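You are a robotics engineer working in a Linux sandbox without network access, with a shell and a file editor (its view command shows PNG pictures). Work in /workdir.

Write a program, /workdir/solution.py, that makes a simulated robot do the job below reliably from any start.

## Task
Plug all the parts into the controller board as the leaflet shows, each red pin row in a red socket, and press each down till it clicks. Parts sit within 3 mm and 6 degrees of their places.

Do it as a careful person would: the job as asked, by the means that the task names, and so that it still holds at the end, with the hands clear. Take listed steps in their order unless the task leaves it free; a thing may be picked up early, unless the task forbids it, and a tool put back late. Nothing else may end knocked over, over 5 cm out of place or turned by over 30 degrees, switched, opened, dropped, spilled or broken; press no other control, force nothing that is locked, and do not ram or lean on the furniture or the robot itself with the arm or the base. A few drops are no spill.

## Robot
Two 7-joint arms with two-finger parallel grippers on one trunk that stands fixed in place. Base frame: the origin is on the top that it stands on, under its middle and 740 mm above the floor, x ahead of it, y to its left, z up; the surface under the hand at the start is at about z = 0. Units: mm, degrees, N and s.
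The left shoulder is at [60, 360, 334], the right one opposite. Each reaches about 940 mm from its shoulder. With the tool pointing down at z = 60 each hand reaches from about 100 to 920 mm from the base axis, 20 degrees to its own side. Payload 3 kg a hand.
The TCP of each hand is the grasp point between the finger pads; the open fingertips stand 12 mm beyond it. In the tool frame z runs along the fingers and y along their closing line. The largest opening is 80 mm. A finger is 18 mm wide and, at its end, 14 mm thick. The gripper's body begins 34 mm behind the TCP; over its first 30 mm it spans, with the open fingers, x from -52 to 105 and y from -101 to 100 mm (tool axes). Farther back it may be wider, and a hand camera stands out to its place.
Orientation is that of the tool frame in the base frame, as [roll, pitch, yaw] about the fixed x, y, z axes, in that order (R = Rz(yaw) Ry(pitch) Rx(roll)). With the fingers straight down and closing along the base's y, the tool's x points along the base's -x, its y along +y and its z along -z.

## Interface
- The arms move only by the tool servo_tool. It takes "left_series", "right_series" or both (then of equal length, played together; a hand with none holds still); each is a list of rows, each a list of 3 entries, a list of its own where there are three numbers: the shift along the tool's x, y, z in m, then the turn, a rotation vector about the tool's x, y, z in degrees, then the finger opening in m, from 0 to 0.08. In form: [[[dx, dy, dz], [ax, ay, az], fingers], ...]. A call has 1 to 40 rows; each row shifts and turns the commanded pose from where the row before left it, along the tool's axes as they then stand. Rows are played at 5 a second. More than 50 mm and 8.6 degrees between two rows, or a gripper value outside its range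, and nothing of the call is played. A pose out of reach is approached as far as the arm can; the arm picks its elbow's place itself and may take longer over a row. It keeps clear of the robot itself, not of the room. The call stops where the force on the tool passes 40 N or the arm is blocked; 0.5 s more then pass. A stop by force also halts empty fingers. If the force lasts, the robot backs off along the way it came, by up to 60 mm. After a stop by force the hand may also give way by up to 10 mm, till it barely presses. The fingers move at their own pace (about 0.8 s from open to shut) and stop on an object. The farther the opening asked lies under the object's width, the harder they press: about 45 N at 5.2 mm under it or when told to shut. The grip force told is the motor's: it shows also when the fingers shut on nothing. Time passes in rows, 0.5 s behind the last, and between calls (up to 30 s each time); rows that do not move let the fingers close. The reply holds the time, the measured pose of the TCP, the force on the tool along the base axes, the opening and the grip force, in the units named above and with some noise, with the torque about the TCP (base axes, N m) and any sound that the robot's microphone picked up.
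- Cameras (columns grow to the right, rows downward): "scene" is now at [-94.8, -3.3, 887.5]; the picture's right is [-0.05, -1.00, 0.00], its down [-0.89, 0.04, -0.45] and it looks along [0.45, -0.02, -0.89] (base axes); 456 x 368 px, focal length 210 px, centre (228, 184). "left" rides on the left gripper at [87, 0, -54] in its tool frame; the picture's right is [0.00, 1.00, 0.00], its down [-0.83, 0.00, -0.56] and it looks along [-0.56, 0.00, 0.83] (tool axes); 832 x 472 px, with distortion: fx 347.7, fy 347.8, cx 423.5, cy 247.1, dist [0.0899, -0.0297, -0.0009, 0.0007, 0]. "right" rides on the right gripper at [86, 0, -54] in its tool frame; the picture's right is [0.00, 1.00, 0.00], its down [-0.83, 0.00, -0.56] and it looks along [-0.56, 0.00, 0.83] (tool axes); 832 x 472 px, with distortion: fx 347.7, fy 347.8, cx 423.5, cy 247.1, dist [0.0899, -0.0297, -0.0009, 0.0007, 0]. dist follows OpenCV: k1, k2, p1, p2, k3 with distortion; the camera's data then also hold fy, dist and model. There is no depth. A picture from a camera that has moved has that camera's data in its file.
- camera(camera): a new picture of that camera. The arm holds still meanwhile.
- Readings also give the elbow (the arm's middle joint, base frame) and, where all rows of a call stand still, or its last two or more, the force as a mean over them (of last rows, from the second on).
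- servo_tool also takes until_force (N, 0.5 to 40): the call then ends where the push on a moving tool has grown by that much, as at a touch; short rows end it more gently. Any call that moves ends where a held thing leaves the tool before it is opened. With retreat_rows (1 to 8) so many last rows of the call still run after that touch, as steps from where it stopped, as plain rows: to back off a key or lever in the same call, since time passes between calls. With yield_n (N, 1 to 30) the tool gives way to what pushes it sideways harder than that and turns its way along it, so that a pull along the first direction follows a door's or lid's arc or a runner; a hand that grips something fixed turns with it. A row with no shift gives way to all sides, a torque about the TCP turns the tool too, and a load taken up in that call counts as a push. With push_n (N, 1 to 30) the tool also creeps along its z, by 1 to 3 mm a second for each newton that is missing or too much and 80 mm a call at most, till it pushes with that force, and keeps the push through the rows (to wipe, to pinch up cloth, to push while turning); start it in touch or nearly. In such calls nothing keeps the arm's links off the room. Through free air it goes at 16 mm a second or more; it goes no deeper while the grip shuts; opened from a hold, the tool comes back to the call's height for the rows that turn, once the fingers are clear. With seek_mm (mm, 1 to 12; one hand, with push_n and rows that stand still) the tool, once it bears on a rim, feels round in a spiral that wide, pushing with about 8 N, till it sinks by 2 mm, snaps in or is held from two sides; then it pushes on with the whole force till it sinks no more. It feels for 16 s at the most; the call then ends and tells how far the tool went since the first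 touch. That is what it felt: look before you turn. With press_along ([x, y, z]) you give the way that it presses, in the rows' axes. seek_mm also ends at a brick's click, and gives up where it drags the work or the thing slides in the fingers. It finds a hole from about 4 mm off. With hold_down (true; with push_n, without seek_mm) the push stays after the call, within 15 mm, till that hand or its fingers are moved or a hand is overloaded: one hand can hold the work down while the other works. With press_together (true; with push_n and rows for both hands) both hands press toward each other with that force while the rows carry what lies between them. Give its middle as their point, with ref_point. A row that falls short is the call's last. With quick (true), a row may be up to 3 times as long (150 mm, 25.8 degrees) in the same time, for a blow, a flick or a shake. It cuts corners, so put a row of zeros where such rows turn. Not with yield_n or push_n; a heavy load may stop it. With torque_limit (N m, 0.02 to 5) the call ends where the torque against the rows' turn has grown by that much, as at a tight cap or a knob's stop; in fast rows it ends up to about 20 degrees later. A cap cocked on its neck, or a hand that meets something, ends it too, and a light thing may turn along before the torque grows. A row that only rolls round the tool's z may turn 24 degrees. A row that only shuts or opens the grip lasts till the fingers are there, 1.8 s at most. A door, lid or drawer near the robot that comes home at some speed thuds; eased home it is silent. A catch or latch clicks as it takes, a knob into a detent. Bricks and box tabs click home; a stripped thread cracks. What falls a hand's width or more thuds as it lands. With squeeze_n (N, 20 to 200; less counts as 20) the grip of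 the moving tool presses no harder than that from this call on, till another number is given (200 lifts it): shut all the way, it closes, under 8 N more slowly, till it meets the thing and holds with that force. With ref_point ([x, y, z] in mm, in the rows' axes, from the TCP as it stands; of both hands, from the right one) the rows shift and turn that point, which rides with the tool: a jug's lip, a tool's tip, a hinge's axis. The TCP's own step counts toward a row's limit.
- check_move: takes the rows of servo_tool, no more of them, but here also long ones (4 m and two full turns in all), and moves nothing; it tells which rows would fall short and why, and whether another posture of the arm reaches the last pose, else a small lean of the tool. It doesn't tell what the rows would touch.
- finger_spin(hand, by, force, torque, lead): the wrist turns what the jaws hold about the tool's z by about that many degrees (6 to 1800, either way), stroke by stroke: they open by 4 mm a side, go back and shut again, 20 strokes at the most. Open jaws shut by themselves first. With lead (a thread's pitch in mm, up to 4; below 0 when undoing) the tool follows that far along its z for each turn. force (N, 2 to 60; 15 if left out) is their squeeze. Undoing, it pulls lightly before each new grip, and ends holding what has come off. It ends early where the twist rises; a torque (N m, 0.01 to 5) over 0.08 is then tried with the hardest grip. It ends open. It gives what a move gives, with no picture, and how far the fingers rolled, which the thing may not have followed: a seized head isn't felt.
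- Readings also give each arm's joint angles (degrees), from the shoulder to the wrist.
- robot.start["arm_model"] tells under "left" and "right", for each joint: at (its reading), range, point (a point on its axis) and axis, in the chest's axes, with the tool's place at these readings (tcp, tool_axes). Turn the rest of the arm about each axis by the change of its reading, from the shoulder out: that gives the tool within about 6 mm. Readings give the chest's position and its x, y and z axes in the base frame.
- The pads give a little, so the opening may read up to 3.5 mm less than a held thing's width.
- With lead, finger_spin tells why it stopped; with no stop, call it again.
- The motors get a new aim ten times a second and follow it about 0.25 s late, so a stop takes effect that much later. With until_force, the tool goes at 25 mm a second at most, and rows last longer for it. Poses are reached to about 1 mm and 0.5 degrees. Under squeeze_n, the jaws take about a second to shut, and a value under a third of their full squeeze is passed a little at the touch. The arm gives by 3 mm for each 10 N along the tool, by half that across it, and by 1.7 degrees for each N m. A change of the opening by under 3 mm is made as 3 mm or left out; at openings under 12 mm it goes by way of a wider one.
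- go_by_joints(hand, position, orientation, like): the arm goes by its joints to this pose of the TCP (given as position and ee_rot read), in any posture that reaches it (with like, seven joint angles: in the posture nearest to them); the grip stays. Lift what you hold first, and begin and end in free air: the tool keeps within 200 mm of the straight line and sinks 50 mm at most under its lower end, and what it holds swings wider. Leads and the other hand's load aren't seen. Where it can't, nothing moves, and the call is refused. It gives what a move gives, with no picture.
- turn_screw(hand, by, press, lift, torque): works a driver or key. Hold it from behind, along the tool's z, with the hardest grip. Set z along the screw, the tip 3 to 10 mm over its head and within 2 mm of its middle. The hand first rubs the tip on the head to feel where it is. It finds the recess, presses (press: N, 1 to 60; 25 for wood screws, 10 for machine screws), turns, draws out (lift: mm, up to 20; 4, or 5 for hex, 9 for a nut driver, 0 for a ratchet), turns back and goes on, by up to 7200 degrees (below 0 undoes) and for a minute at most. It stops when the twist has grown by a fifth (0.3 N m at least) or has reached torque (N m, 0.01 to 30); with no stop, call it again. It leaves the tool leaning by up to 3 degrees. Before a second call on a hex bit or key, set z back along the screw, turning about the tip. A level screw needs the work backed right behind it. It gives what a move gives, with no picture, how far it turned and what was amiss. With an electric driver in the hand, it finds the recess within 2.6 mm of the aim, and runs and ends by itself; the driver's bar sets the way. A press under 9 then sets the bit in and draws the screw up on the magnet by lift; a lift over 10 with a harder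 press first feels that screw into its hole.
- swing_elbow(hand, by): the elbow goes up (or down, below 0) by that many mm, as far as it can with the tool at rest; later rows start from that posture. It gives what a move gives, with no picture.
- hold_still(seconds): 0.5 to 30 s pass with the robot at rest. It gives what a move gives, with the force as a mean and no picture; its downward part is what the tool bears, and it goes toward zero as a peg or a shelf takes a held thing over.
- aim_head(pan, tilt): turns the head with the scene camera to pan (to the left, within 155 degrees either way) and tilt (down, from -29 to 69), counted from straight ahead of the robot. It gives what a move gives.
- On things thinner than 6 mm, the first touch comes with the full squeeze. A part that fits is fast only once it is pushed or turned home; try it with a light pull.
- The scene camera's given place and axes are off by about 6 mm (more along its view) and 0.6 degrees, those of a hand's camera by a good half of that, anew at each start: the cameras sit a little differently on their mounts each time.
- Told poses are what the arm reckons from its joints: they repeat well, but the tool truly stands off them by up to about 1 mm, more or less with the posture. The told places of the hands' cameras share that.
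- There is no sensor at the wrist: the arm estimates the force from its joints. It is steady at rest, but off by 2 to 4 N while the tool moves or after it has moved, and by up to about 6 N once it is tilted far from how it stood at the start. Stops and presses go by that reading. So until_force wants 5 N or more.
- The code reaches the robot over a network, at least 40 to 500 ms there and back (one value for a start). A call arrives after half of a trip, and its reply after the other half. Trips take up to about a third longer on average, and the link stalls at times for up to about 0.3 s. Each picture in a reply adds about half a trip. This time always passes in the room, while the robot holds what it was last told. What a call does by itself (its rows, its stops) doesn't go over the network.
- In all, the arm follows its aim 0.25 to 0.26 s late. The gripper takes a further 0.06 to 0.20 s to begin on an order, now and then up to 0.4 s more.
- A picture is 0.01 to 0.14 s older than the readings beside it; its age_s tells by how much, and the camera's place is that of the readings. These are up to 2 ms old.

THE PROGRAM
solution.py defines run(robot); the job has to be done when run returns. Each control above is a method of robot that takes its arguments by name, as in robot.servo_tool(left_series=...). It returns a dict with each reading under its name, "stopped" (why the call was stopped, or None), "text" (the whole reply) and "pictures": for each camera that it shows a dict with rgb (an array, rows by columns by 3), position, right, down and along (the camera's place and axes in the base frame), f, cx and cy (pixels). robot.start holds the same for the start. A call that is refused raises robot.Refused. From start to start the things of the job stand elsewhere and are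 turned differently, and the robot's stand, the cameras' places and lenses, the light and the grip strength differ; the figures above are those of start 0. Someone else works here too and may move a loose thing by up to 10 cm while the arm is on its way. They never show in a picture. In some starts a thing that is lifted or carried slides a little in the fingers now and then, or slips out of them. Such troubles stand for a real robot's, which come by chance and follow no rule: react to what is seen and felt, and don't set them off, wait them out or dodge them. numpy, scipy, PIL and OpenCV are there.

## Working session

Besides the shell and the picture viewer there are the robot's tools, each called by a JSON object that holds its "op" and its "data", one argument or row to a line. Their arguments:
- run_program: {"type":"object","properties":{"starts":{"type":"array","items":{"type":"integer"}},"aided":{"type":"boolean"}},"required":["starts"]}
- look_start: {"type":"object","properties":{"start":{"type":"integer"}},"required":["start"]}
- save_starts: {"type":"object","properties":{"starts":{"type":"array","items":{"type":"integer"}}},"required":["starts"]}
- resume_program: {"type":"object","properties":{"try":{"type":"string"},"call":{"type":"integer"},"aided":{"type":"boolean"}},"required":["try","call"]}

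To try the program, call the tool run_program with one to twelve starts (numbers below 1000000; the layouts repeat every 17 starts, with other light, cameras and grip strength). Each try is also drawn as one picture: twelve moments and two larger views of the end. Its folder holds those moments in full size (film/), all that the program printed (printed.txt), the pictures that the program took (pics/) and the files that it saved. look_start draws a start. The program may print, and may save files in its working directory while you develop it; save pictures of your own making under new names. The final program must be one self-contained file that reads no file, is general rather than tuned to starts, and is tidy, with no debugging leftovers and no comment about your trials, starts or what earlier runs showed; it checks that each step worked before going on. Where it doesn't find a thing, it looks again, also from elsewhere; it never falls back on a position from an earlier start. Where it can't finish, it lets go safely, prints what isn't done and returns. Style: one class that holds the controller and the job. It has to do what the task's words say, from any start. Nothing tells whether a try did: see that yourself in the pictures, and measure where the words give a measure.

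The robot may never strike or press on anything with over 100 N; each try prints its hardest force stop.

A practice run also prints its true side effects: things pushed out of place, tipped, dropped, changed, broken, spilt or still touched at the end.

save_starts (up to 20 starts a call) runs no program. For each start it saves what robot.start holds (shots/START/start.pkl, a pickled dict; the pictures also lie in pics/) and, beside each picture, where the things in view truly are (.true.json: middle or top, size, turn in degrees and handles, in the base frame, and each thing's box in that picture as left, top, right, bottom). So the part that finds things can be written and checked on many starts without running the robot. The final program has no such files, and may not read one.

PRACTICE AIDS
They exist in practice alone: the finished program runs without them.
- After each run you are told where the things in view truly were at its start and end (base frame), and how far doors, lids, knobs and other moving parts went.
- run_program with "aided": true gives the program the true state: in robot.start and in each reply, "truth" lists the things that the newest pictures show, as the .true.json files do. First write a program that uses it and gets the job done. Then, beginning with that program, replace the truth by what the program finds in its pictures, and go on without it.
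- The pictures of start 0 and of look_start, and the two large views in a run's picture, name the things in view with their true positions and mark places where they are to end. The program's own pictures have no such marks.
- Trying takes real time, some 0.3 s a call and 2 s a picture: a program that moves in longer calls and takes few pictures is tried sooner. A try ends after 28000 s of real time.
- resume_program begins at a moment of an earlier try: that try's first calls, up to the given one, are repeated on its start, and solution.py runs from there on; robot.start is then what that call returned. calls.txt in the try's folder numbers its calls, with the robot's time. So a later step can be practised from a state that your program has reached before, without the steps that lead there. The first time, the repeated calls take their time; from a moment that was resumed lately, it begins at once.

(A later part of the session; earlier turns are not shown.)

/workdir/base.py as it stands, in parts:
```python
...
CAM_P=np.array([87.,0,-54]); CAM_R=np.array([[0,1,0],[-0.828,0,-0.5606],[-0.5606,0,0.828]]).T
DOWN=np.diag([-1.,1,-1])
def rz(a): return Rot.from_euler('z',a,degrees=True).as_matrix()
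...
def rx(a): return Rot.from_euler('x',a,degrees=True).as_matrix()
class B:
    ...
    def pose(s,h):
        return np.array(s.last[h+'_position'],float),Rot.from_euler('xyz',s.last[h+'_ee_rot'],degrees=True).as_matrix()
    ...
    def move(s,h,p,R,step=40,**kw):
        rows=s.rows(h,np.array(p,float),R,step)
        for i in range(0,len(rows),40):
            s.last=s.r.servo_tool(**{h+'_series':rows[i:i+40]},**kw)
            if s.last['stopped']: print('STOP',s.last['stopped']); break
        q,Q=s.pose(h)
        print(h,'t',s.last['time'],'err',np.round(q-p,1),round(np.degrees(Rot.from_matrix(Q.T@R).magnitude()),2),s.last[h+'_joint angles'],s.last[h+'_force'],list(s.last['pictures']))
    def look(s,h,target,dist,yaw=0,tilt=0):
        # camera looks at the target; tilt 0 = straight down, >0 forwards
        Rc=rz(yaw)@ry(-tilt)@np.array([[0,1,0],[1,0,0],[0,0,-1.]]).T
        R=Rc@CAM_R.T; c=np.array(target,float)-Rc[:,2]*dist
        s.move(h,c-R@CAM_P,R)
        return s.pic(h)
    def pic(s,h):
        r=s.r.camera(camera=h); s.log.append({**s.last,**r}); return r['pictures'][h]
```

{"op": "run_program", "data": {
  "starts": [0],
  "aided": true
}}

```text
start 0: the program ran to its end; ended at 29 s after 29 calls; force stops 0; side effects: none; picture: runs/004_start0/film.png
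truly, at the start (base frame, mm): stepper driver middle [492.0, 163.0, 7.0], turned 45.0 degrees; processor module middle [303.0, 268.0, 20.0], turned -90.0 degrees; display module middle [247.0, 262.0, 22.0], turned -90.0 degrees; heater relay middle [478.0, -93.0, 13.0], turned -171.0 degrees; long terminal plug middle [198.0, -121.0, 13.0], turned -6.0 degrees; controller leaflet middle [612.0, 46.0, 133.0], turned -89.0 degrees; yellow duster middle [513.0, -432.0, 23.0], its own corners [[556.0, -410.0, 1.0], [473.0, -333.0, 1.0], [529.0, -382.0, 31.0], [515.0, -518.0, 1.0]], 21% lying open
truly, at the end (base frame, mm): stepper driver middle [411.0, 295.0, 24.0], turned -90.0 degrees; stepper driver middle [492.0, 163.0, 7.0], turned 45.0 degrees; stepper driver middle [241.0, 361.0, 7.0], turned 68.0 degrees; stepper driver middle [434.0, 61.0, 17.0], turned -82.0 degrees; processor module middle [303.0, 268.0, 20.0], turned -90.0 degrees; card reader middle [467.0, -239.0, 11.0], turned 115.0 degrees; display module middle [247.0, 262.0, 22.0], turned -90.0 degrees; heater relay middle [478.0, -93.0, 13.0], turned -171.0 degrees; red fuse middle [425.0, -102.0, 12.0], turned -87.0 degrees; blue fuse middle [395.0, -95.0, 12.0], turned 157.0 degrees; long terminal plug middle [198.0, -121.0, 13.0], turned -6.0 degrees; short terminal plug middle [365.0, -353.0, 7.0], turned 165.0 degrees; short terminal plug middle [281.0, -305.0, 7.0], turned 118.0 degrees; menu knob middle [245.0, -152.0, 27.0], turned -90.0 degrees; controller board middle [333.0, 40.0, 27.0], turned -90.0 degrees; controller kit board middle [333.0, 40.0, 10.0], turned -90.0 degrees
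28.0] [-0.2, 2.3, 0.7] []
left t 26.5 err [ 2.8 -2.1  0.8] 0.41 [-120.8, 54.0, 133.8, 150.8, -36.9, 76.5, 37.7] [-1.0, 2.9, -0.4] []
right t 28.4 err [-0.4  0.3  0.2] 0.26 [13.6, 4.4, 10.1, 140.7, 13.3, 67.5, 15.2] [-1.4, -1.5, 0.2] []
[{'name': 'stepper driver', 'centre': [411.0, 295.0, 24.0], 'size': [15.0, 20.0, 22.0], 'yaw': -90.0, 'tilt': 0, 'foot_top_z': [13.0, 35.0]}, {'name': 'stepper driver', 'centre': [492.0, 163.0, 7.0], 'size': [15.0, 20.0, 22.0], 'yaw': 45.0, 'tilt': 105, 'foot_top_z': [-3.0, 18.0]}, {'name': 'stepper driver', 'centre': [241.0, 361.0, 7.0], 'size': [15.0, 20.0, 22.0], 'yaw': 68.0, 'tilt': 105, 'foot_top_z': [-3.0, 18.0]}, {'name': 'stepper driver', 'centre': [434.0, 61.0, 17.0], 'size': [15.0, 20.0, 22.0], 'yaw': -82.0, 'tilt': 105, 'foot_top_z': [7.0, 28.0]}, {'name': 'processor module', 'centre': [303.0, 268.0, 20.0], 'size': [44.0, 18.0, 14.0], 'yaw': -90.0, 'tilt': 0, 'foot_top_z': [13.0, 27.0]}, {'name': 'card reader', 'centre': [467.0, -239.0, 11.0], 'size': [26.0, 24.0, 12.0], 'yaw': 115.0, 'tilt': 26, 'foot_top_z': [-1.0, 22.0]}, {'name': 'display module', 'centre': [247.0, 262.0, 22.0], 'size': [80.0, 36.0, 18.0], 'yaw': -90.0, 'tilt': 0, 'foot_top_z': [13.0, 30.0]}, {'name': 'heater relay', 'centre': [478.0, -93.0, 13.0], 'size': [26.0, 26.0, 32.0], 'yaw': -171.0, 'tilt': 90, 'foot_top_z': [0.0, 26.0]}, {'name': 'red fuse', 'centre': [425.0, -102.0, 12.0], 'size': [6.0, 19.0, 19.0], 'yaw': -87.0, 'tilt': 87, 'foot_top_z': [9.0, 16.0]}, {'name': 'blue fuse', 'centre': [395.0, -95.0, 12.0], 'size': [6.0, 19.0, 19.0], 'yaw': 157.0, 'tilt': 87, 'foot_top_z': [9.0, 16.0]}, {'name': 'long terminal plug', 'centre': [198.0, -121.0, 13.0], 'size': [30.0, 13.0, 20.0], 'yaw': -6.0, 'tilt': 90, 'foot_top_z': [0.0, 25.0]}, {'name': 'short terminal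 plug', 'centre': [365.0, -353.0, 7.0], 'size': [15.0, 13.0, 20.0], 'yaw': 165.0, 'tilt': 90, 'foot_top_z': [0.0, 13.0]}, {'name': 'short terminal plug', 'centre': [281.0, -305.0, 7.0], 'size': [15.0, 13.0, 20.0], 'yaw': 118.0, 'tilt': 90, 'foot_top_z': [0.0, 13.0]}, {'name': 'menu knob', 'centre': [245.0, -152.0, 27.0], 'size': [20.0, 19.0, 16.0], 'yaw': -90.0, 'tilt': 0, 'foot_top_z': [19.0, 35.0]}, {'name': 'controller board', 'centre': [333.0, 40.0, 27.0], 'size': [220.0, 148.0, 33.0], 'yaw': -90.0, 'tilt': 0, 'foot_top_z': [10.0, 43.0]}, {'name': 'controller kit board', 'centre': [333.0, 40.0, 10.0], 'size': [610.0, 250.0, 19.0], 'yaw': -90.0, 'tilt': 0, 'foot_top_z': [0.0, 19.0]}]
```

```bash
cd /workdir; ls runs/004_start0 runs/004_start0/pics; cut -c1-200 runs/004_start0/printed.txt; cat runs/004_start0/calls.txt | cut -c1-200 | head; python3 -c "
import pickle,cv2,numpy as np
L=pickle.load(open('runs/004_start0/log.pkl','rb'))
ims=[list(l['pictures'].values())[0]['rgb'][::-1,::-1,::-1] for l in L]
for i,im in enumerate(ims): cv2.imwrite(f'pics/a{i}.png',im)
cv2.imwrite('pics/m1.png',np.vstack([np.hstack([ims[1],ims[3]]),np.hstack([ims[5],ims[0]])]))
cv2.imwrite('pics/m2.png',np.vstack([np.hstack([ims[2],ims[4]]),np.hstack([ims[6],ims[7]])]))
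"
```

```text
runs/004_start0:
calls.txt
film
film.png
log.pkl
pics
printed.txt
solution.py

runs/004_start0/pics:
000_left.json
000_left.png
000_right.json
000_right.png
000_scene.json
000_scene.png
005_left.json
005_left.png
007_left.json
007_left.png
009_left.json
009_left.png
012_left.json
012_left.png
014_left.json
014_left.png
016_left.json
016_left.png
018_left.json
018_left.png
021_left.json
021_left.png
023_left.json
023_left.png
025_left.json
025_left.png
027_left.json
027_left.png
030_left.json
030_left.png
033_right.json
033_right.png
right t 2.1 err [-0.3  0.3  0.4] 0.14 [6.6, -36.8, 3.2, 153.5, 2.2, 63.2, 8.2] [0.7, 0.2, -0.6] []
left t 3.7 err [-0.1 -0.3 -0.5] 0.1 [2.5, -37.5, 2.5, 154.1, 1.5, 63.4, 3.7] [2.1, 1.0, -0.2] []
left t 5.9 err [ 0.5 -0.1  0.9] 0.17 [-0.5, -22.7, 47.8, 152.4, -5.3, 25.5, 52.2] [-0.2, 2.7, 0.0] []
left t 7.6 err [ 0.6 -0.2 -0. ] 0.28 [-16.0, -7.7, 37.6, 147.1, -17.4, 15.6, 38.0] [0.5, 0.0, -1.9] []
left t 9.1 err [-0.6 -0.5 -0.9] 0.2 [-19.3, 9.6, 36.2, 145.3, -60.9, 12.9, 73.8] [-0.3, 1.2, 0.6] []
left t 11.0 err [0.1 0.  1.2] 0.5 [-12.6, 4.9, 46.8, 132.3, -39.5, 28.3, 66.0] [0.5, 1.4, -1.3] []
left t 12.3 err [ 0.9 -0.4 -0.6] 0.35 [-7.6, 19.6, 40.6, 132.6, -62.4, 25.7, 85.1] [-0.4, 0.5, 0.4] []
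left t 13.9 err [-0.4 -0.1  0.1] 0.41 [1.3, 20.7, 46.0, 114.9, -51.4, 42.3, 79.7] [0.2, 0.9, -0.8] []
left t 15.2 err [ 0.6 -0.3 -0.1] 0.32 [5.8, 30.9, 40.7, 116.7, -61.7, 37.9, 89.6] [0.8, 0.1, 0.3] []
left t 17.4 err [0.3 0.3 0.1] 0.34 [-32.6, 32.7, 73.1, 127.4, -8.5, 68.6, 49.8] [1.9, 1.4, 0.9] []
left t 18.8 err [-0.3  0.1 -0.8] 0.3 [-22.0, 41.7, 59.6, 127.4, -16.4, 59.7, 51.3] [1.0, 2.2, 0.8] []
left t 20.1 err [ 0.  -0.2  0.3] 0.32 [-25.4, 27.6, 57.7, 146.4, -29.2, 34.2, 58.4] [0.4, -0.4, -0.8] []
left t 21.6 err [-0.5  0.   0.2] 0.39 [-8.6, 35.7, 52.9, 133.3, -30.2, 39.1, 67.1] [1.0, 1.2, 0.5] []
left t 24.0 err [-1.8  1.  -0.8] 0.72 [-77.1, 24.0, 88.4, 145.8, -14.4, 68.0, 28.0] [-0.2, 2.3, 0.7] []
left t 26.5 err [ 2.8 -2.1  0.8] 0.41 [-120.8, 54.0, 133.8, 150.8, -36.9, 76.5, 37.7] [-1.0, 2.9, -0.4] []
right t 28.4 err [-0.4  0.3  0.2] 0.26 [13.6, 4.4, 10.1, 140.7, 13.3, 67.5, 15.2] [-1.4, -1.5, 0.2] []
[{'name': 'stepper driver', 'centre': [411.0, 295.0, 24.0], 'size': [15.0, 20.0, 22.0], 'yaw': -90.0, 'tilt': 0, 'foot_top_z': [13.0, 35.0]}, {'name': 'stepper driver', 'centre': [492.0, 163.0, 7.0], 
1 2.1 s servo_tool
2 3.7 s servo_tool
3 5.9 s servo_tool
4 6.0 s camera
5 7.6 s servo_tool
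6 7.7 s camera
7 9.1 s servo_tool
8 9.2 s camera
9 11.0 s servo_tool
10 11.1 s camera
```

View /workdir/pics/m1.png

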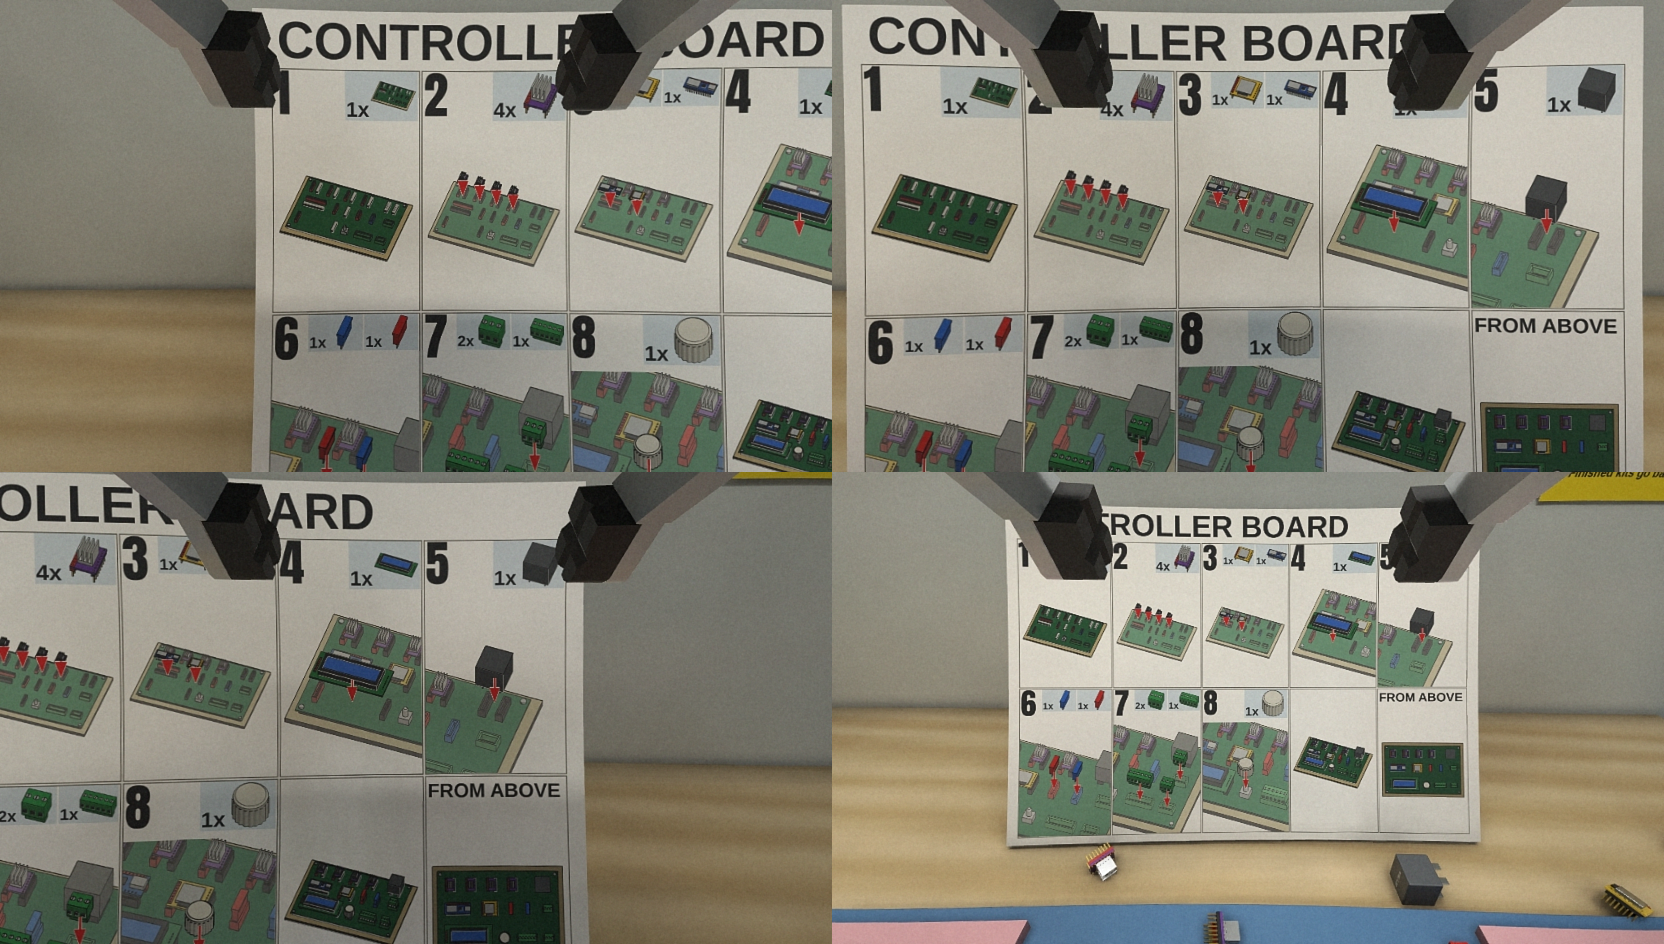

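View /workdir/pics/m2.png

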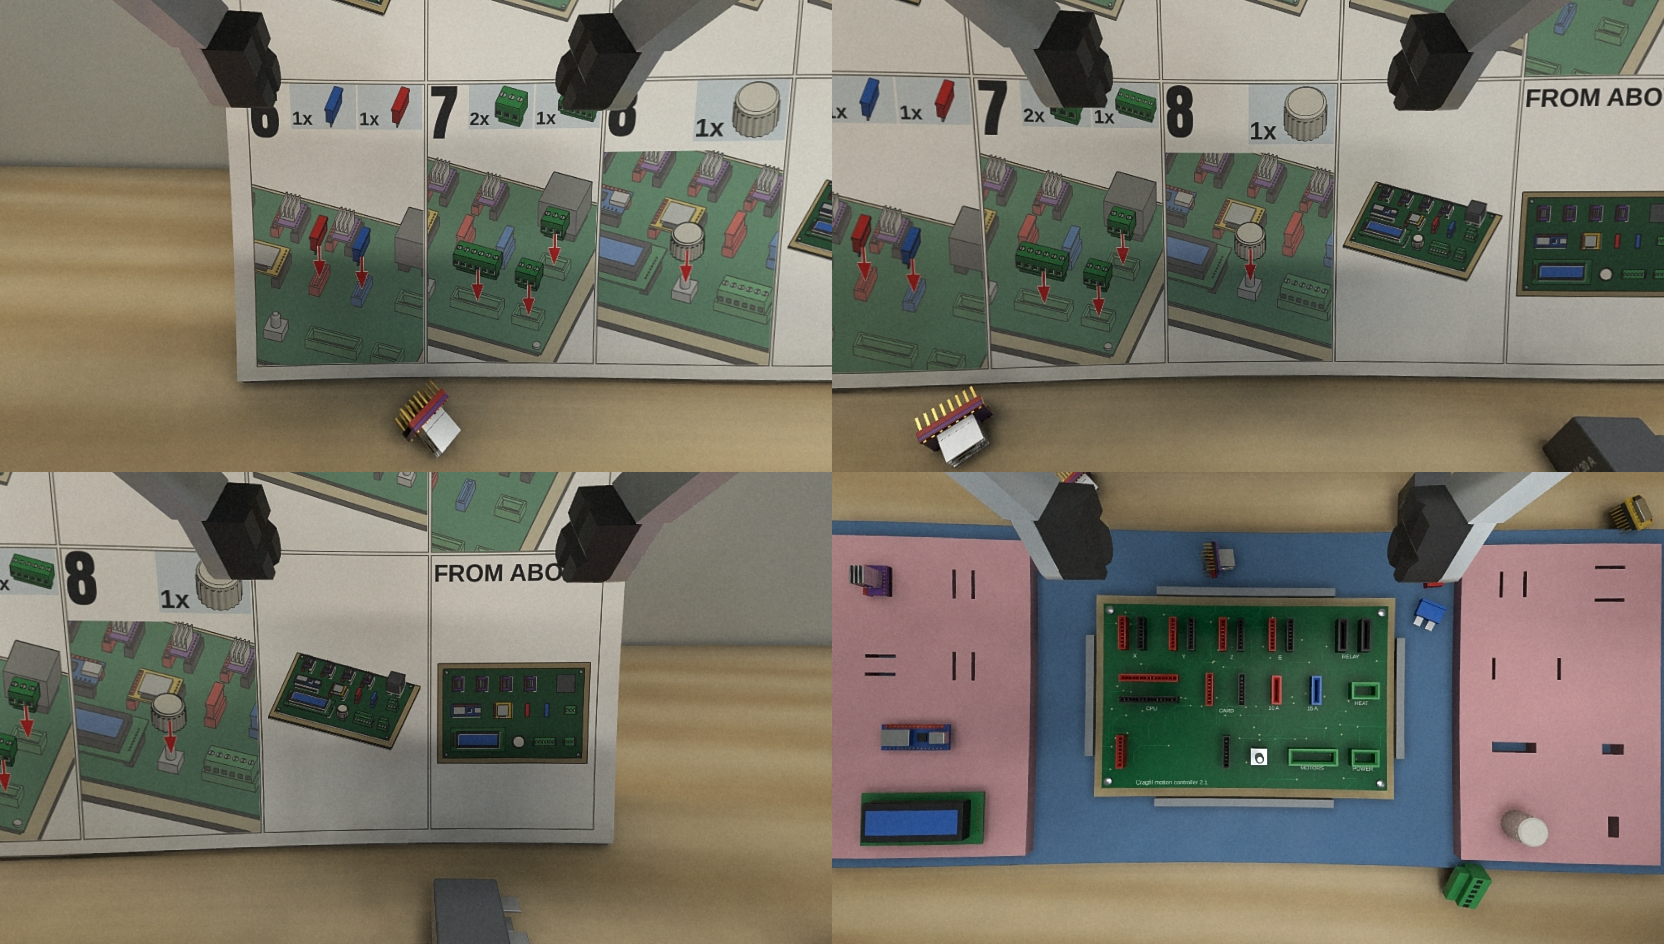

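```bash
cd /workdir; python3 -c "
import cv2,numpy as np
a=[cv2.imread(f'pics/a{i}.png') for i in range(13)]
cv2.imwrite('pics/m1.png',np.vstack([np.hstack([a[9],a[10]]),np.hstack([a[11],a[12]])]))
cv2.imwrite('pics/m2.png',cv2.resize(a[8][60:440,150:700],None,fx=2.5,fy=2.5,interpolation=cv2.INTER_CUBIC))
"
```

```text
(no output)
```

View /workdir/pics/m1.png

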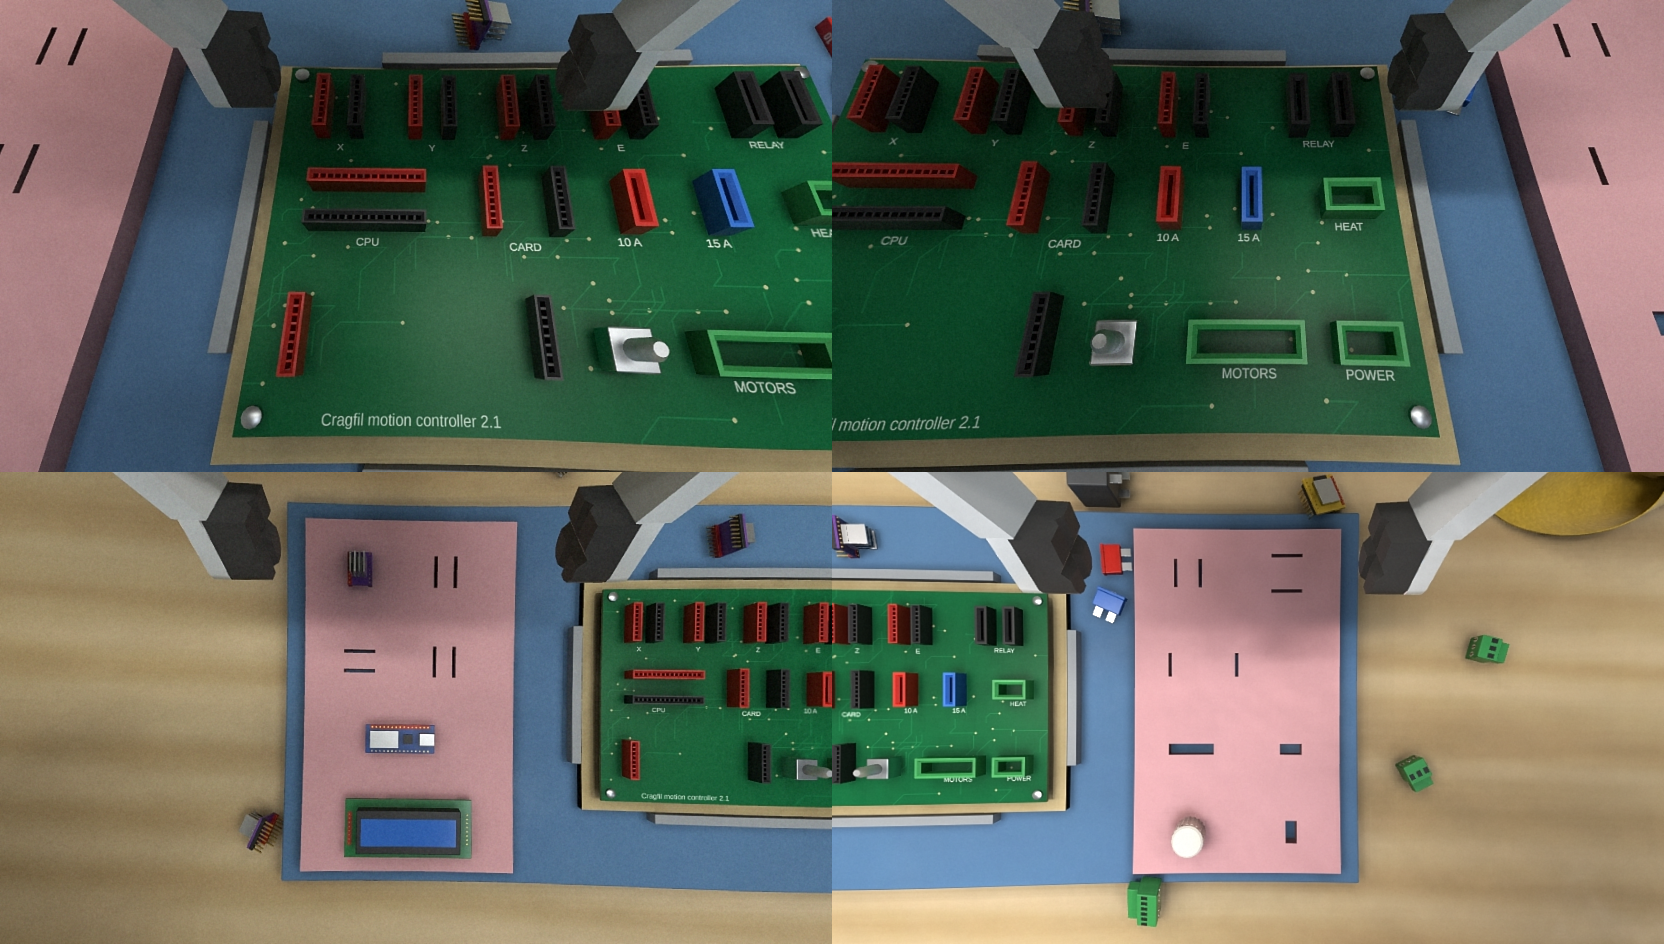

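View /workdir/pics/m2.png

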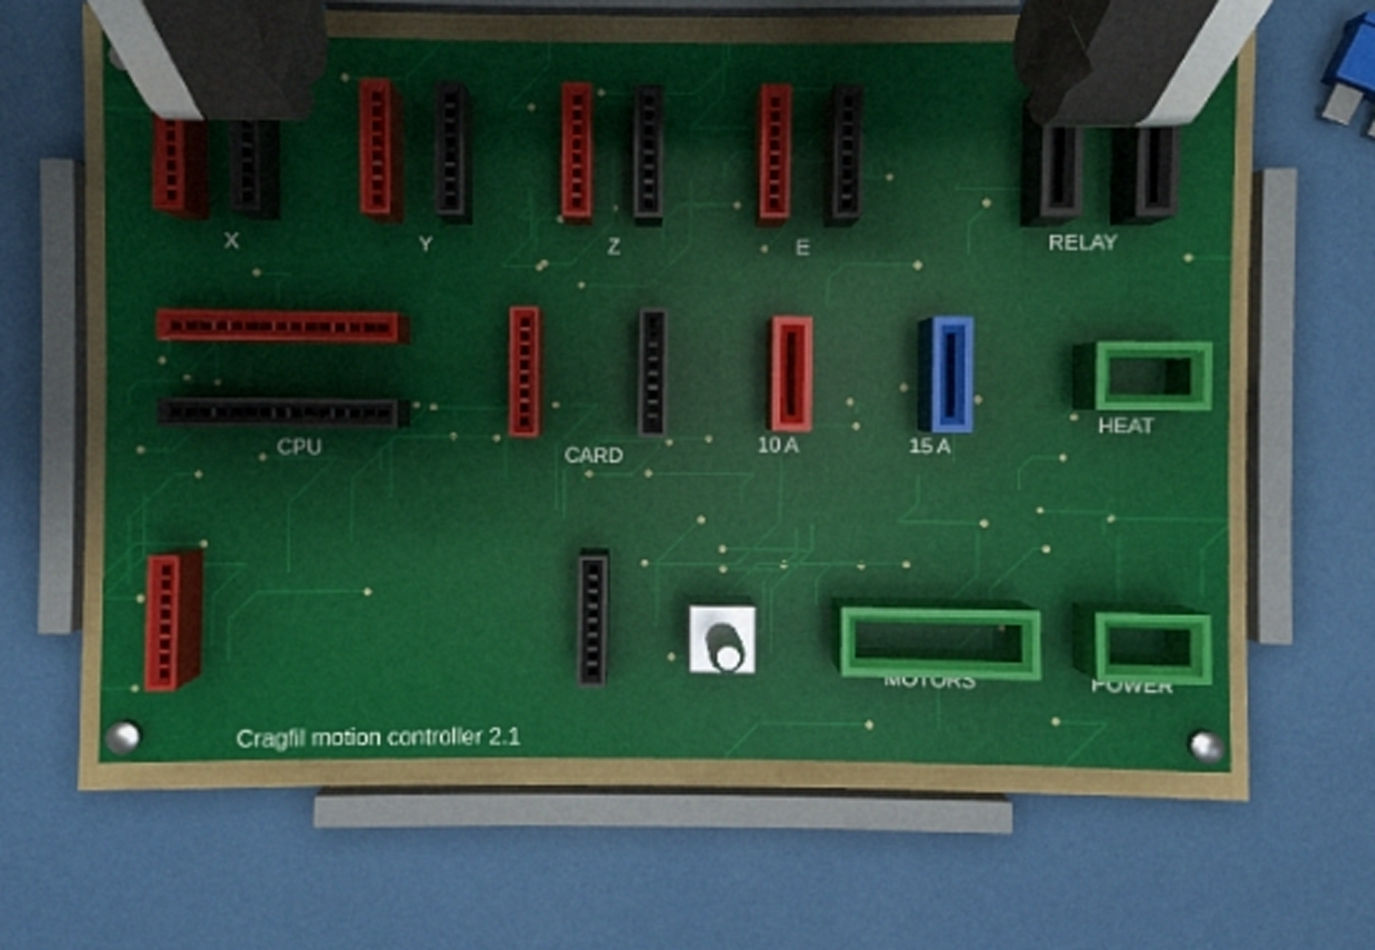

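```bash
cd /workdir; cat >> base.py <<'EOF'
    def cam(s,h,c,target,up=(0,0,1)):
        c=np.array(c,float); a=np.array(target,float)-c; a/=np.linalg.norm(a)
        d=np.array(up,float); d=d-a*(d@a); d/=np.linalg.norm(d)
        Rc=np.array([np.cross(d,a),d,a]).T
        R=Rc@CAM_R.T
        s.move(h,c-R@CAM_P,R)
        return s.pic(h)
EOF
cat > e1.py <<'EOF'
def run(robot):
    b=B(robot)
    b.move('right',[400,-300,330],DOWN)
    b.move('left',[400,330,330],DOWN)
    P=np.array([400,60,300.])
    b.move('left',P,DOWN)
    b.cam('right',[400,-260,300],P+[0,0,40])
    b.cam('right',[400,-220,300],P+[0,0,0])
    b.move('right',[400,-300,330],DOWN)
    b.move('left',P,rz(90)@DOWN)
    b.cam('right',[400,-240,300],P+[0,0,40])
    b.grip['left']=30
    b.move('left',P,rz(90)@DOWN)
    b.pic('left')
    b.grip['left']=0
    b.move('left',P,rz(90)@DOWN)
    b.move('left',P,rz(90)@DOWN)
    b.pic('left')
    b.grip['left']=30
    # left hand horizontal, pointing to -y
    R=rx(-90)@DOWN
    b.move('right',[400,-300,330],DOWN)
    b.move('left',P,R)
    b.cam('right',[400,-130,300],P)
    b.move('right',[400,-300,330],DOWN)
    R=rx(-90)@rz(-90)@DOWN
    b.move('left',P,R)
    b.cam('right',[400,-90,400],P,up=(0,0,1))
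    pickle.dump(b.log,open('log.pkl','wb'))
EOF
cat base.py e1.py > solution.py
```

```text
(no output)
```

{"op": "run_program", "data": {
  "starts": [1]
}}

```text
start 1: the program ran to its end; ended at 45 s after 24 calls; force stops 0; side effects: none; picture: runs/005_start1/film.png
truly, at the start (base frame, mm): stepper driver middle [474.0, 311.0, 7.0], turned -151.0 degrees; processor module middle [303.0, 268.0, 20.0], turned -90.0 degrees; card reader middle [475.0, -230.0, 11.0], turned 95.0 degrees; display module middle [247.0, 262.0, 22.0], turned -90.0 degrees; heater relay middle [415.0, -150.0, 28.0], turned -90.0 degrees; red fuse middle [484.0, -90.0, 2.0], turned 44.0 degrees; controller leaflet middle [614.0, 42.0, 133.0], turned -91.0 degrees; controller board middle [333.0, 40.0, 27.0], turned -90.0 degrees; controller kit board middle [333.0, 40.0, 10.0], turned -90.0 degrees; yellow duster middle [513.0, -432.0, 23.0], its own corners [[556.0, -410.0, 1.0], [474.0, -333.0, 1.0], [529.0, -382.0, 31.0], [515.0, -518.0, 1.0]], 21% lying open
truly, at the end (base frame, mm): stepper driver middle [474.0, 311.0, 7.0], turned -151.0 degrees; stepper driver middle [411.0, 240.0, 24.0], turned -90.0 degrees; stepper driver middle [248.0, 352.0, 12.0], turned 96.0 degrees; stepper driver middle [414.0, 181.0, 17.0], turned -20.0 degrees; processor module middle [303.0, 268.0, 20.0], turned -90.0 degrees; display module middle [247.0, 262.0, 22.0], turned -90.0 degrees; heater relay middle [415.0, -150.0, 28.0], turned -90.0 degrees; controller board middle [333.0, 40.0, 27.0], turned -90.0 degrees; controller kit board middle [333.0, 40.0, 10.0], turned -90.0 degrees; controller leaflet middle [614.0, 42.0, 133.0], turned -91.0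 degrees
right t 2.0 err [-1.6  0.1 -0.6] 0.28 [14.2, -37.2, -3.9, 153.9, -2.4, 63.0, 12.1] [0.9, -0.2, 2.0] []
left t 4.3 err [ 0.7 -0.6  0.9] 0.0 [0.0, -37.6, 4.8, 153.9, 3.2, 63.6, 2.4] [0.6, 0.0, -0.4] []
left t 7.0 err [-1.4  1.1 -1. ] 0.1 [10.8, -16.3, 29.7, 139.3, 9.7, 55.3, 33.9] [-0.9, -1.8, -1.9] []
right t 10.4 err [ 0.5 -0.5  0.4] 0.38 [70.1, -63.1, -61.6, 163.3, 13.1, 33.8, -83.0] [-0.4, 2.7, 3.8] []
right t 11.7 err [-0.1  0.6  0.1] 0.4 [77.1, -54.2, -57.2, 162.1, 14.2, 26.8, -77.7] [0.3, 2.4, 2.4] []
right t 15.0 err [ 0.4 -0.5  0.3] 0.46 [14.8, -36.5, -4.6, 153.2, -3.1, 63.7, 12.3] [0.5, 0.8, 1.0] []
left t 18.0 err [0.2 0.3 0.4] 0.28 [-4.8, -19.3, 44.3, 138.3, 15.9, 57.2, 119.0] [-0.4, -1.8, -1.2] []
right t 21.4 err [-0.1 -0.  -1. ] 0.25 [74.3, -62.7, -62.1, 163.6, 13.3, 29.4, -81.7] [-1.0, 1.5, 2.7] []
left t 22.7 err [0.2 0.4 0.4] 0.3 [-4.5, -19.7, 44.1, 138.8, 16.4, 56.5, 118.8] [-0.8, -1.5, -1.0] []
left t 24.2 err [ 0.2 -0.3 -0.2] 0.3 [-4.6, -19.6, 44.2, 138.8, 16.3, 56.4, 118.9] [-0.7, -1.4, -1.7] []
left t 25.0 err [-0.5 -0.2 -0.3] 0.41 [-4.6, -19.4, 44.3, 138.5, 16.0, 57.0, 118.8] [-1.0, -0.9, -1.3] []
right t 28.5 err [0.4 0.2 1.3] 0.17 [13.7, -36.7, -3.5, 153.3, -2.2, 63.5, 11.8] [1.6, -0.3, 0.6] []
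left t 32.3 err [-0.2  0.5 -0.2] 0.22 [29.9, -8.5, -12.3, 156.4, 104.4, 79.0, -59.8] [0.0, -2.1, -4.2] []
right t 35.5 err [ 0.4  0.4 -0.9] 0.2 [95.6, -44.0, -58.2, 156.2, 29.0, 15.4, -82.1] [-0.7, 3.1, 1.7] []
right t 38.8 err [-0.8 -0.4  0.8] 0.62 [12.1, -36.7, -2.1, 153.3, -1.1, 63.7, 11.5] [-0.4, 0.3, 2.1] []
left t 41.8 err [-0.6 -0.1  0.3] 0.45 [27.4, -8.1, -9.9, 156.2, 104.3, 80.1, -150.1] [-1.0, -2.1, -3.8] []
right t 44.8 err [-0.3  0.8 -1.6] 0.57 [51.5, -17.2, -7.4, 134.8, 18.0, 48.1, -56.7] [-0.6, 1.9, 2.5] []
```

```bash
cd /workdir; cat > mont.py <<'EOF'
import pickle,cv2,numpy as np,sys
L=pickle.load(open(sys.argv[1]+'/log.pkl','rb'))
ims=[list(l['pictures'].values())[0]['rgb'][::-1,::-1,::-1].copy() for l in L]
idx=[int(a) for a in sys.argv[2:]] or range(len(ims))
ims=[cv2.putText(ims[i],str(i),(5,25),0,0.8,(0,255,255),2) for i in idx]
if len(ims)%2: ims.append(ims[0]*0)
cv2.imwrite('pics/m1.png',np.vstack([np.hstack(ims[i:i+2]) for i in range(0,len(ims),2)]))
EOF
python3 mont.py $(ls -d runs/*|tail -1)
```

```text
(no output)
```

View /workdir/pics/m1.png

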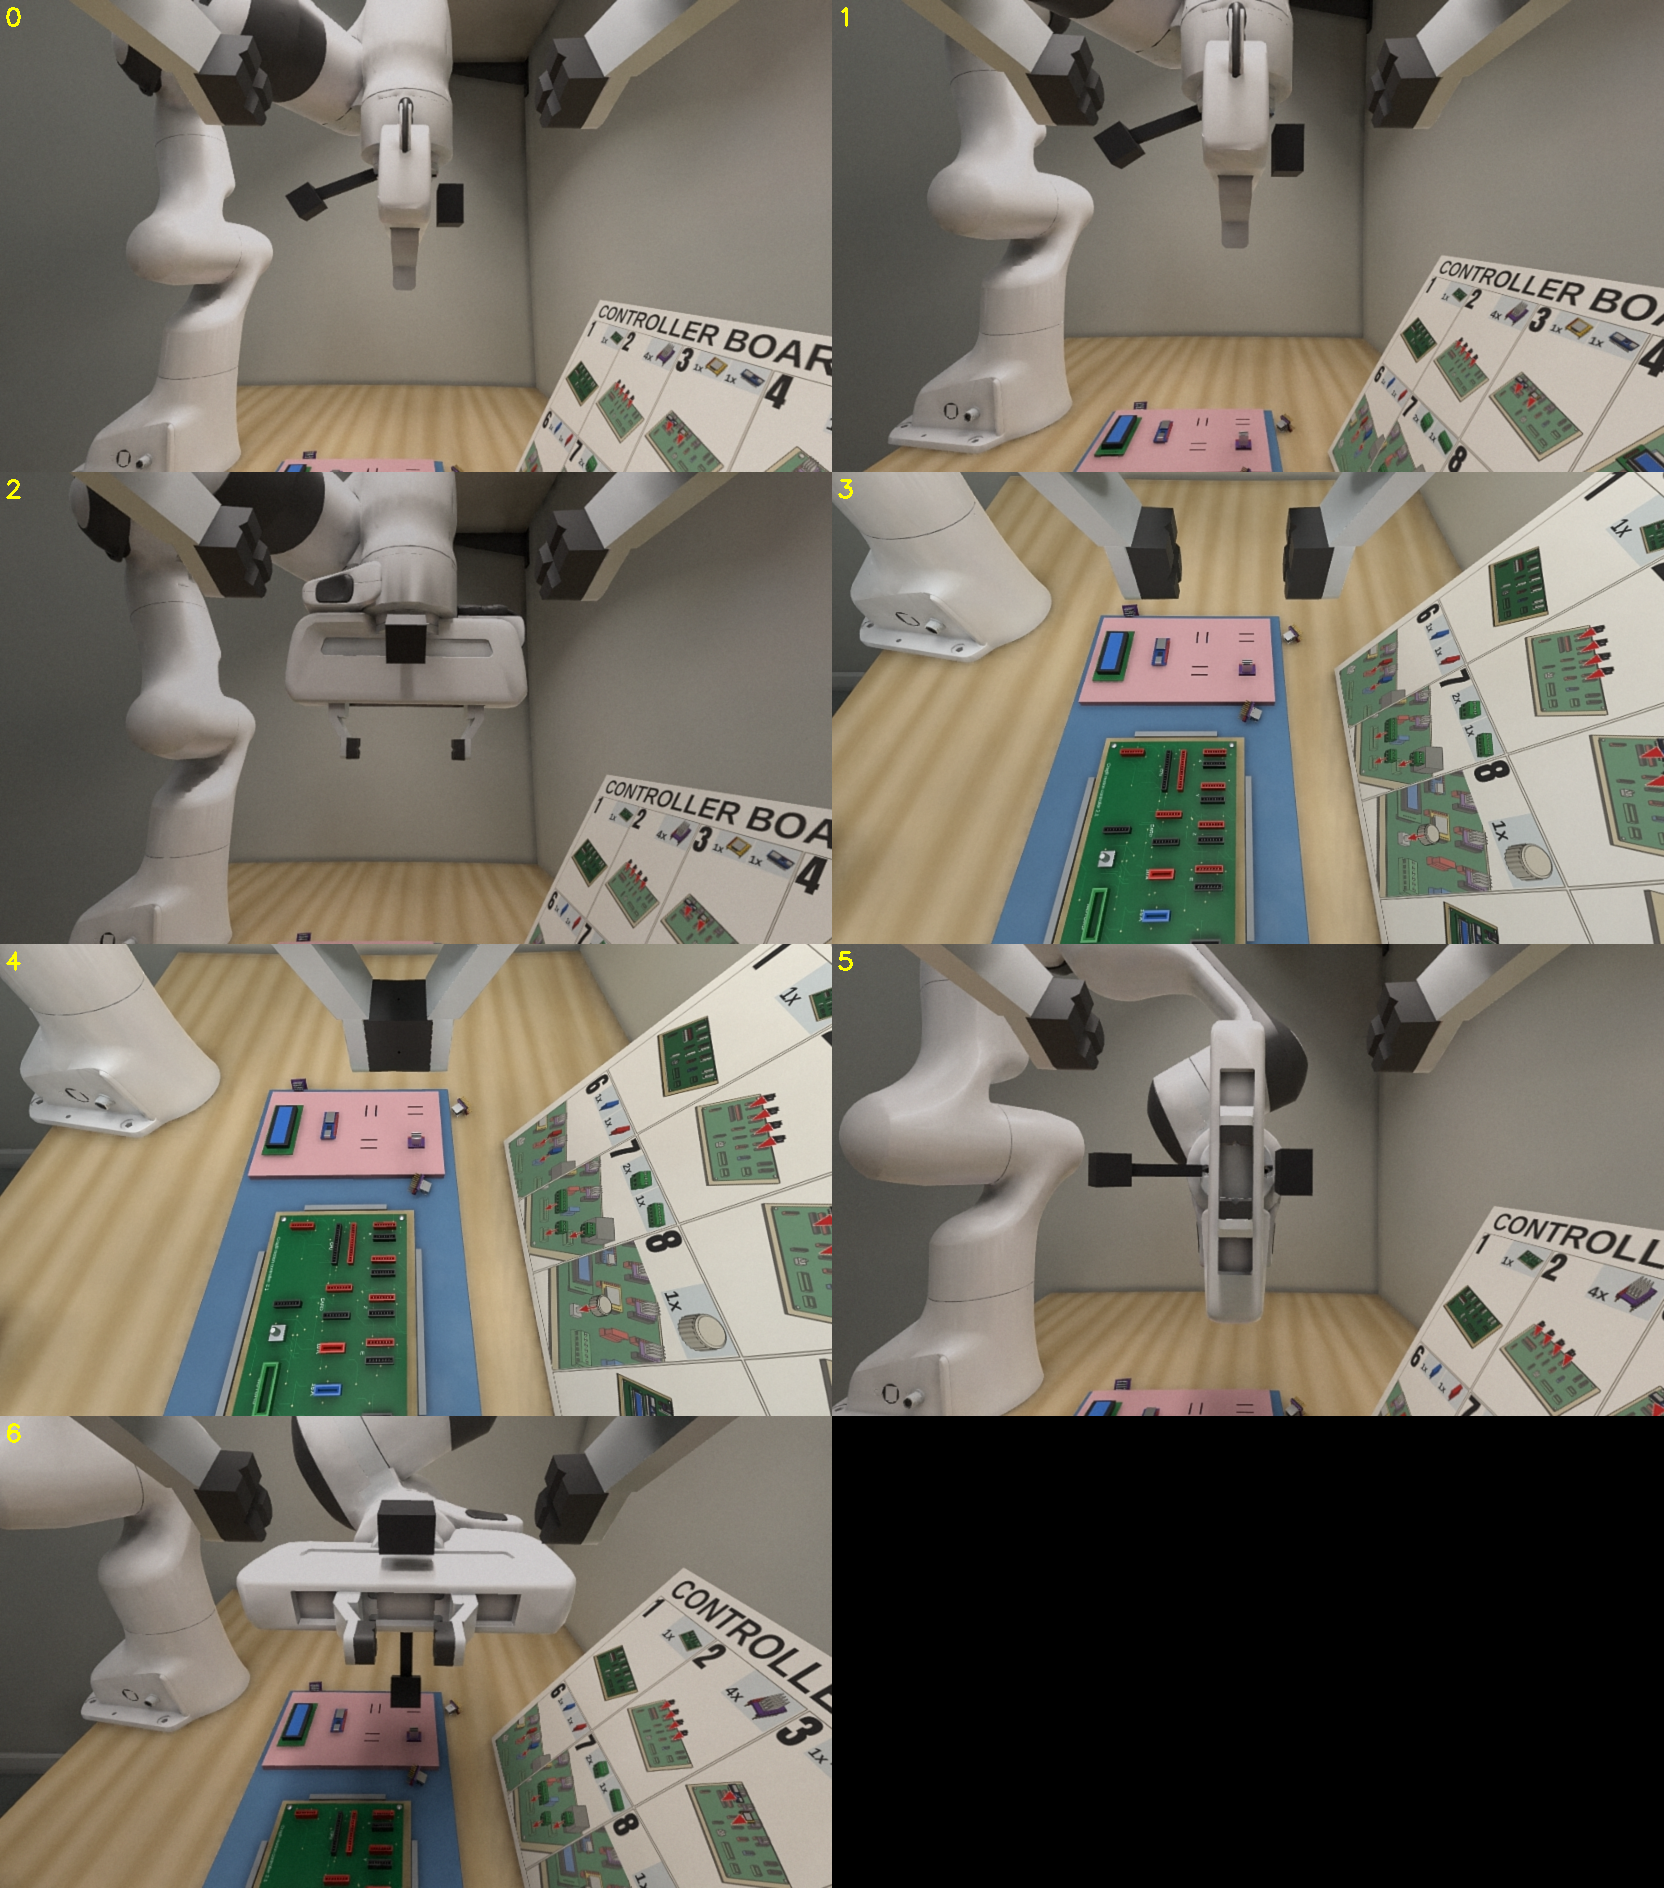

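```bash
cd /workdir; cat > e1.py <<'EOF'
import time
def run(robot):
    t0=time.time(); print('wall',time.strftime('%X'))
    b=B(robot)
    oc,osv=robot.camera,robot.servo_tool
    T={'cam':0,'servo':0}
    def cam(**k):
        t=time.time(); r=oc(**k); T['cam']+=time.time()-t; return r
    def sv(**k):
        t=time.time(); r=osv(**k); T['servo']+=time.time()-t; return r
    class W: camera=staticmethod(cam); servo_tool=staticmethod(sv)
    b.r=W
    b.move('right',[400,-300,330],DOWN)
    b.move('left',[420,330,330],DOWN)
    tr=robot.start['truth']
    tr=tr['things'] if isinstance(tr,dict) else tr
    y0=[t for t in tr if 'leaflet' in t['name']][0]['centre'][1]
    b.look('left',[380,y0+200,20],260,0,10)
    b.move('left',[420,330,330],DOWN)
    b.look('right',[380,y0-220,20],260,0,10)
    b.move('right',[400,-300,330],DOWN)
    tr=b.log[-1]['truth']
    seen=set()
    for h in ('left','right'):
        for t in tr:
            if max(t.get('size',[999]))>90 or (t['centre'][1]>y0)!=(h=='left'): continue
            key=(t['name'],t['tilt'])
            if key in seen or t['centre'][0]<235 or ('fuse' in t['name'] and ('f',t['tilt']) in seen): continue
            seen.add(key)
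            if 'fuse' in t['name']: seen.add(('f',t['tilt']))
            c=np.array(t['centre'])
            s=1 if h=='left' else -1
            ys=(0,60*s) if c[0]>440 else (-20*s,70*s)
            for yaw,tilt,d in ((-60*s,0,85),(-90*s,40,75),(0,40,80)):
                if c[0]>440 and yaw==0: yaw=-45*s
                if c[0]<330 and yaw==0: yaw=-140*s
                b.look(h,c,d,yaw,tilt); b.log[-1]['target']=t
            p,R=b.pose(h); b.move(h,p+[0,0,40],R)
        b.move(h,[420,330*s,330],DOWN)
    print(T,len(b.log),time.time()-t0,time.strftime('%X'))
    pickle.dump(b.log,open('log.pkl','wb'))
EOF
sed -i "s/^        print(h,'t'/        if np.linalg.norm(q-p)>3: print(h,'t'/" base.py
cat base.py e1.py > solution.py
```

```text
(no output)
```

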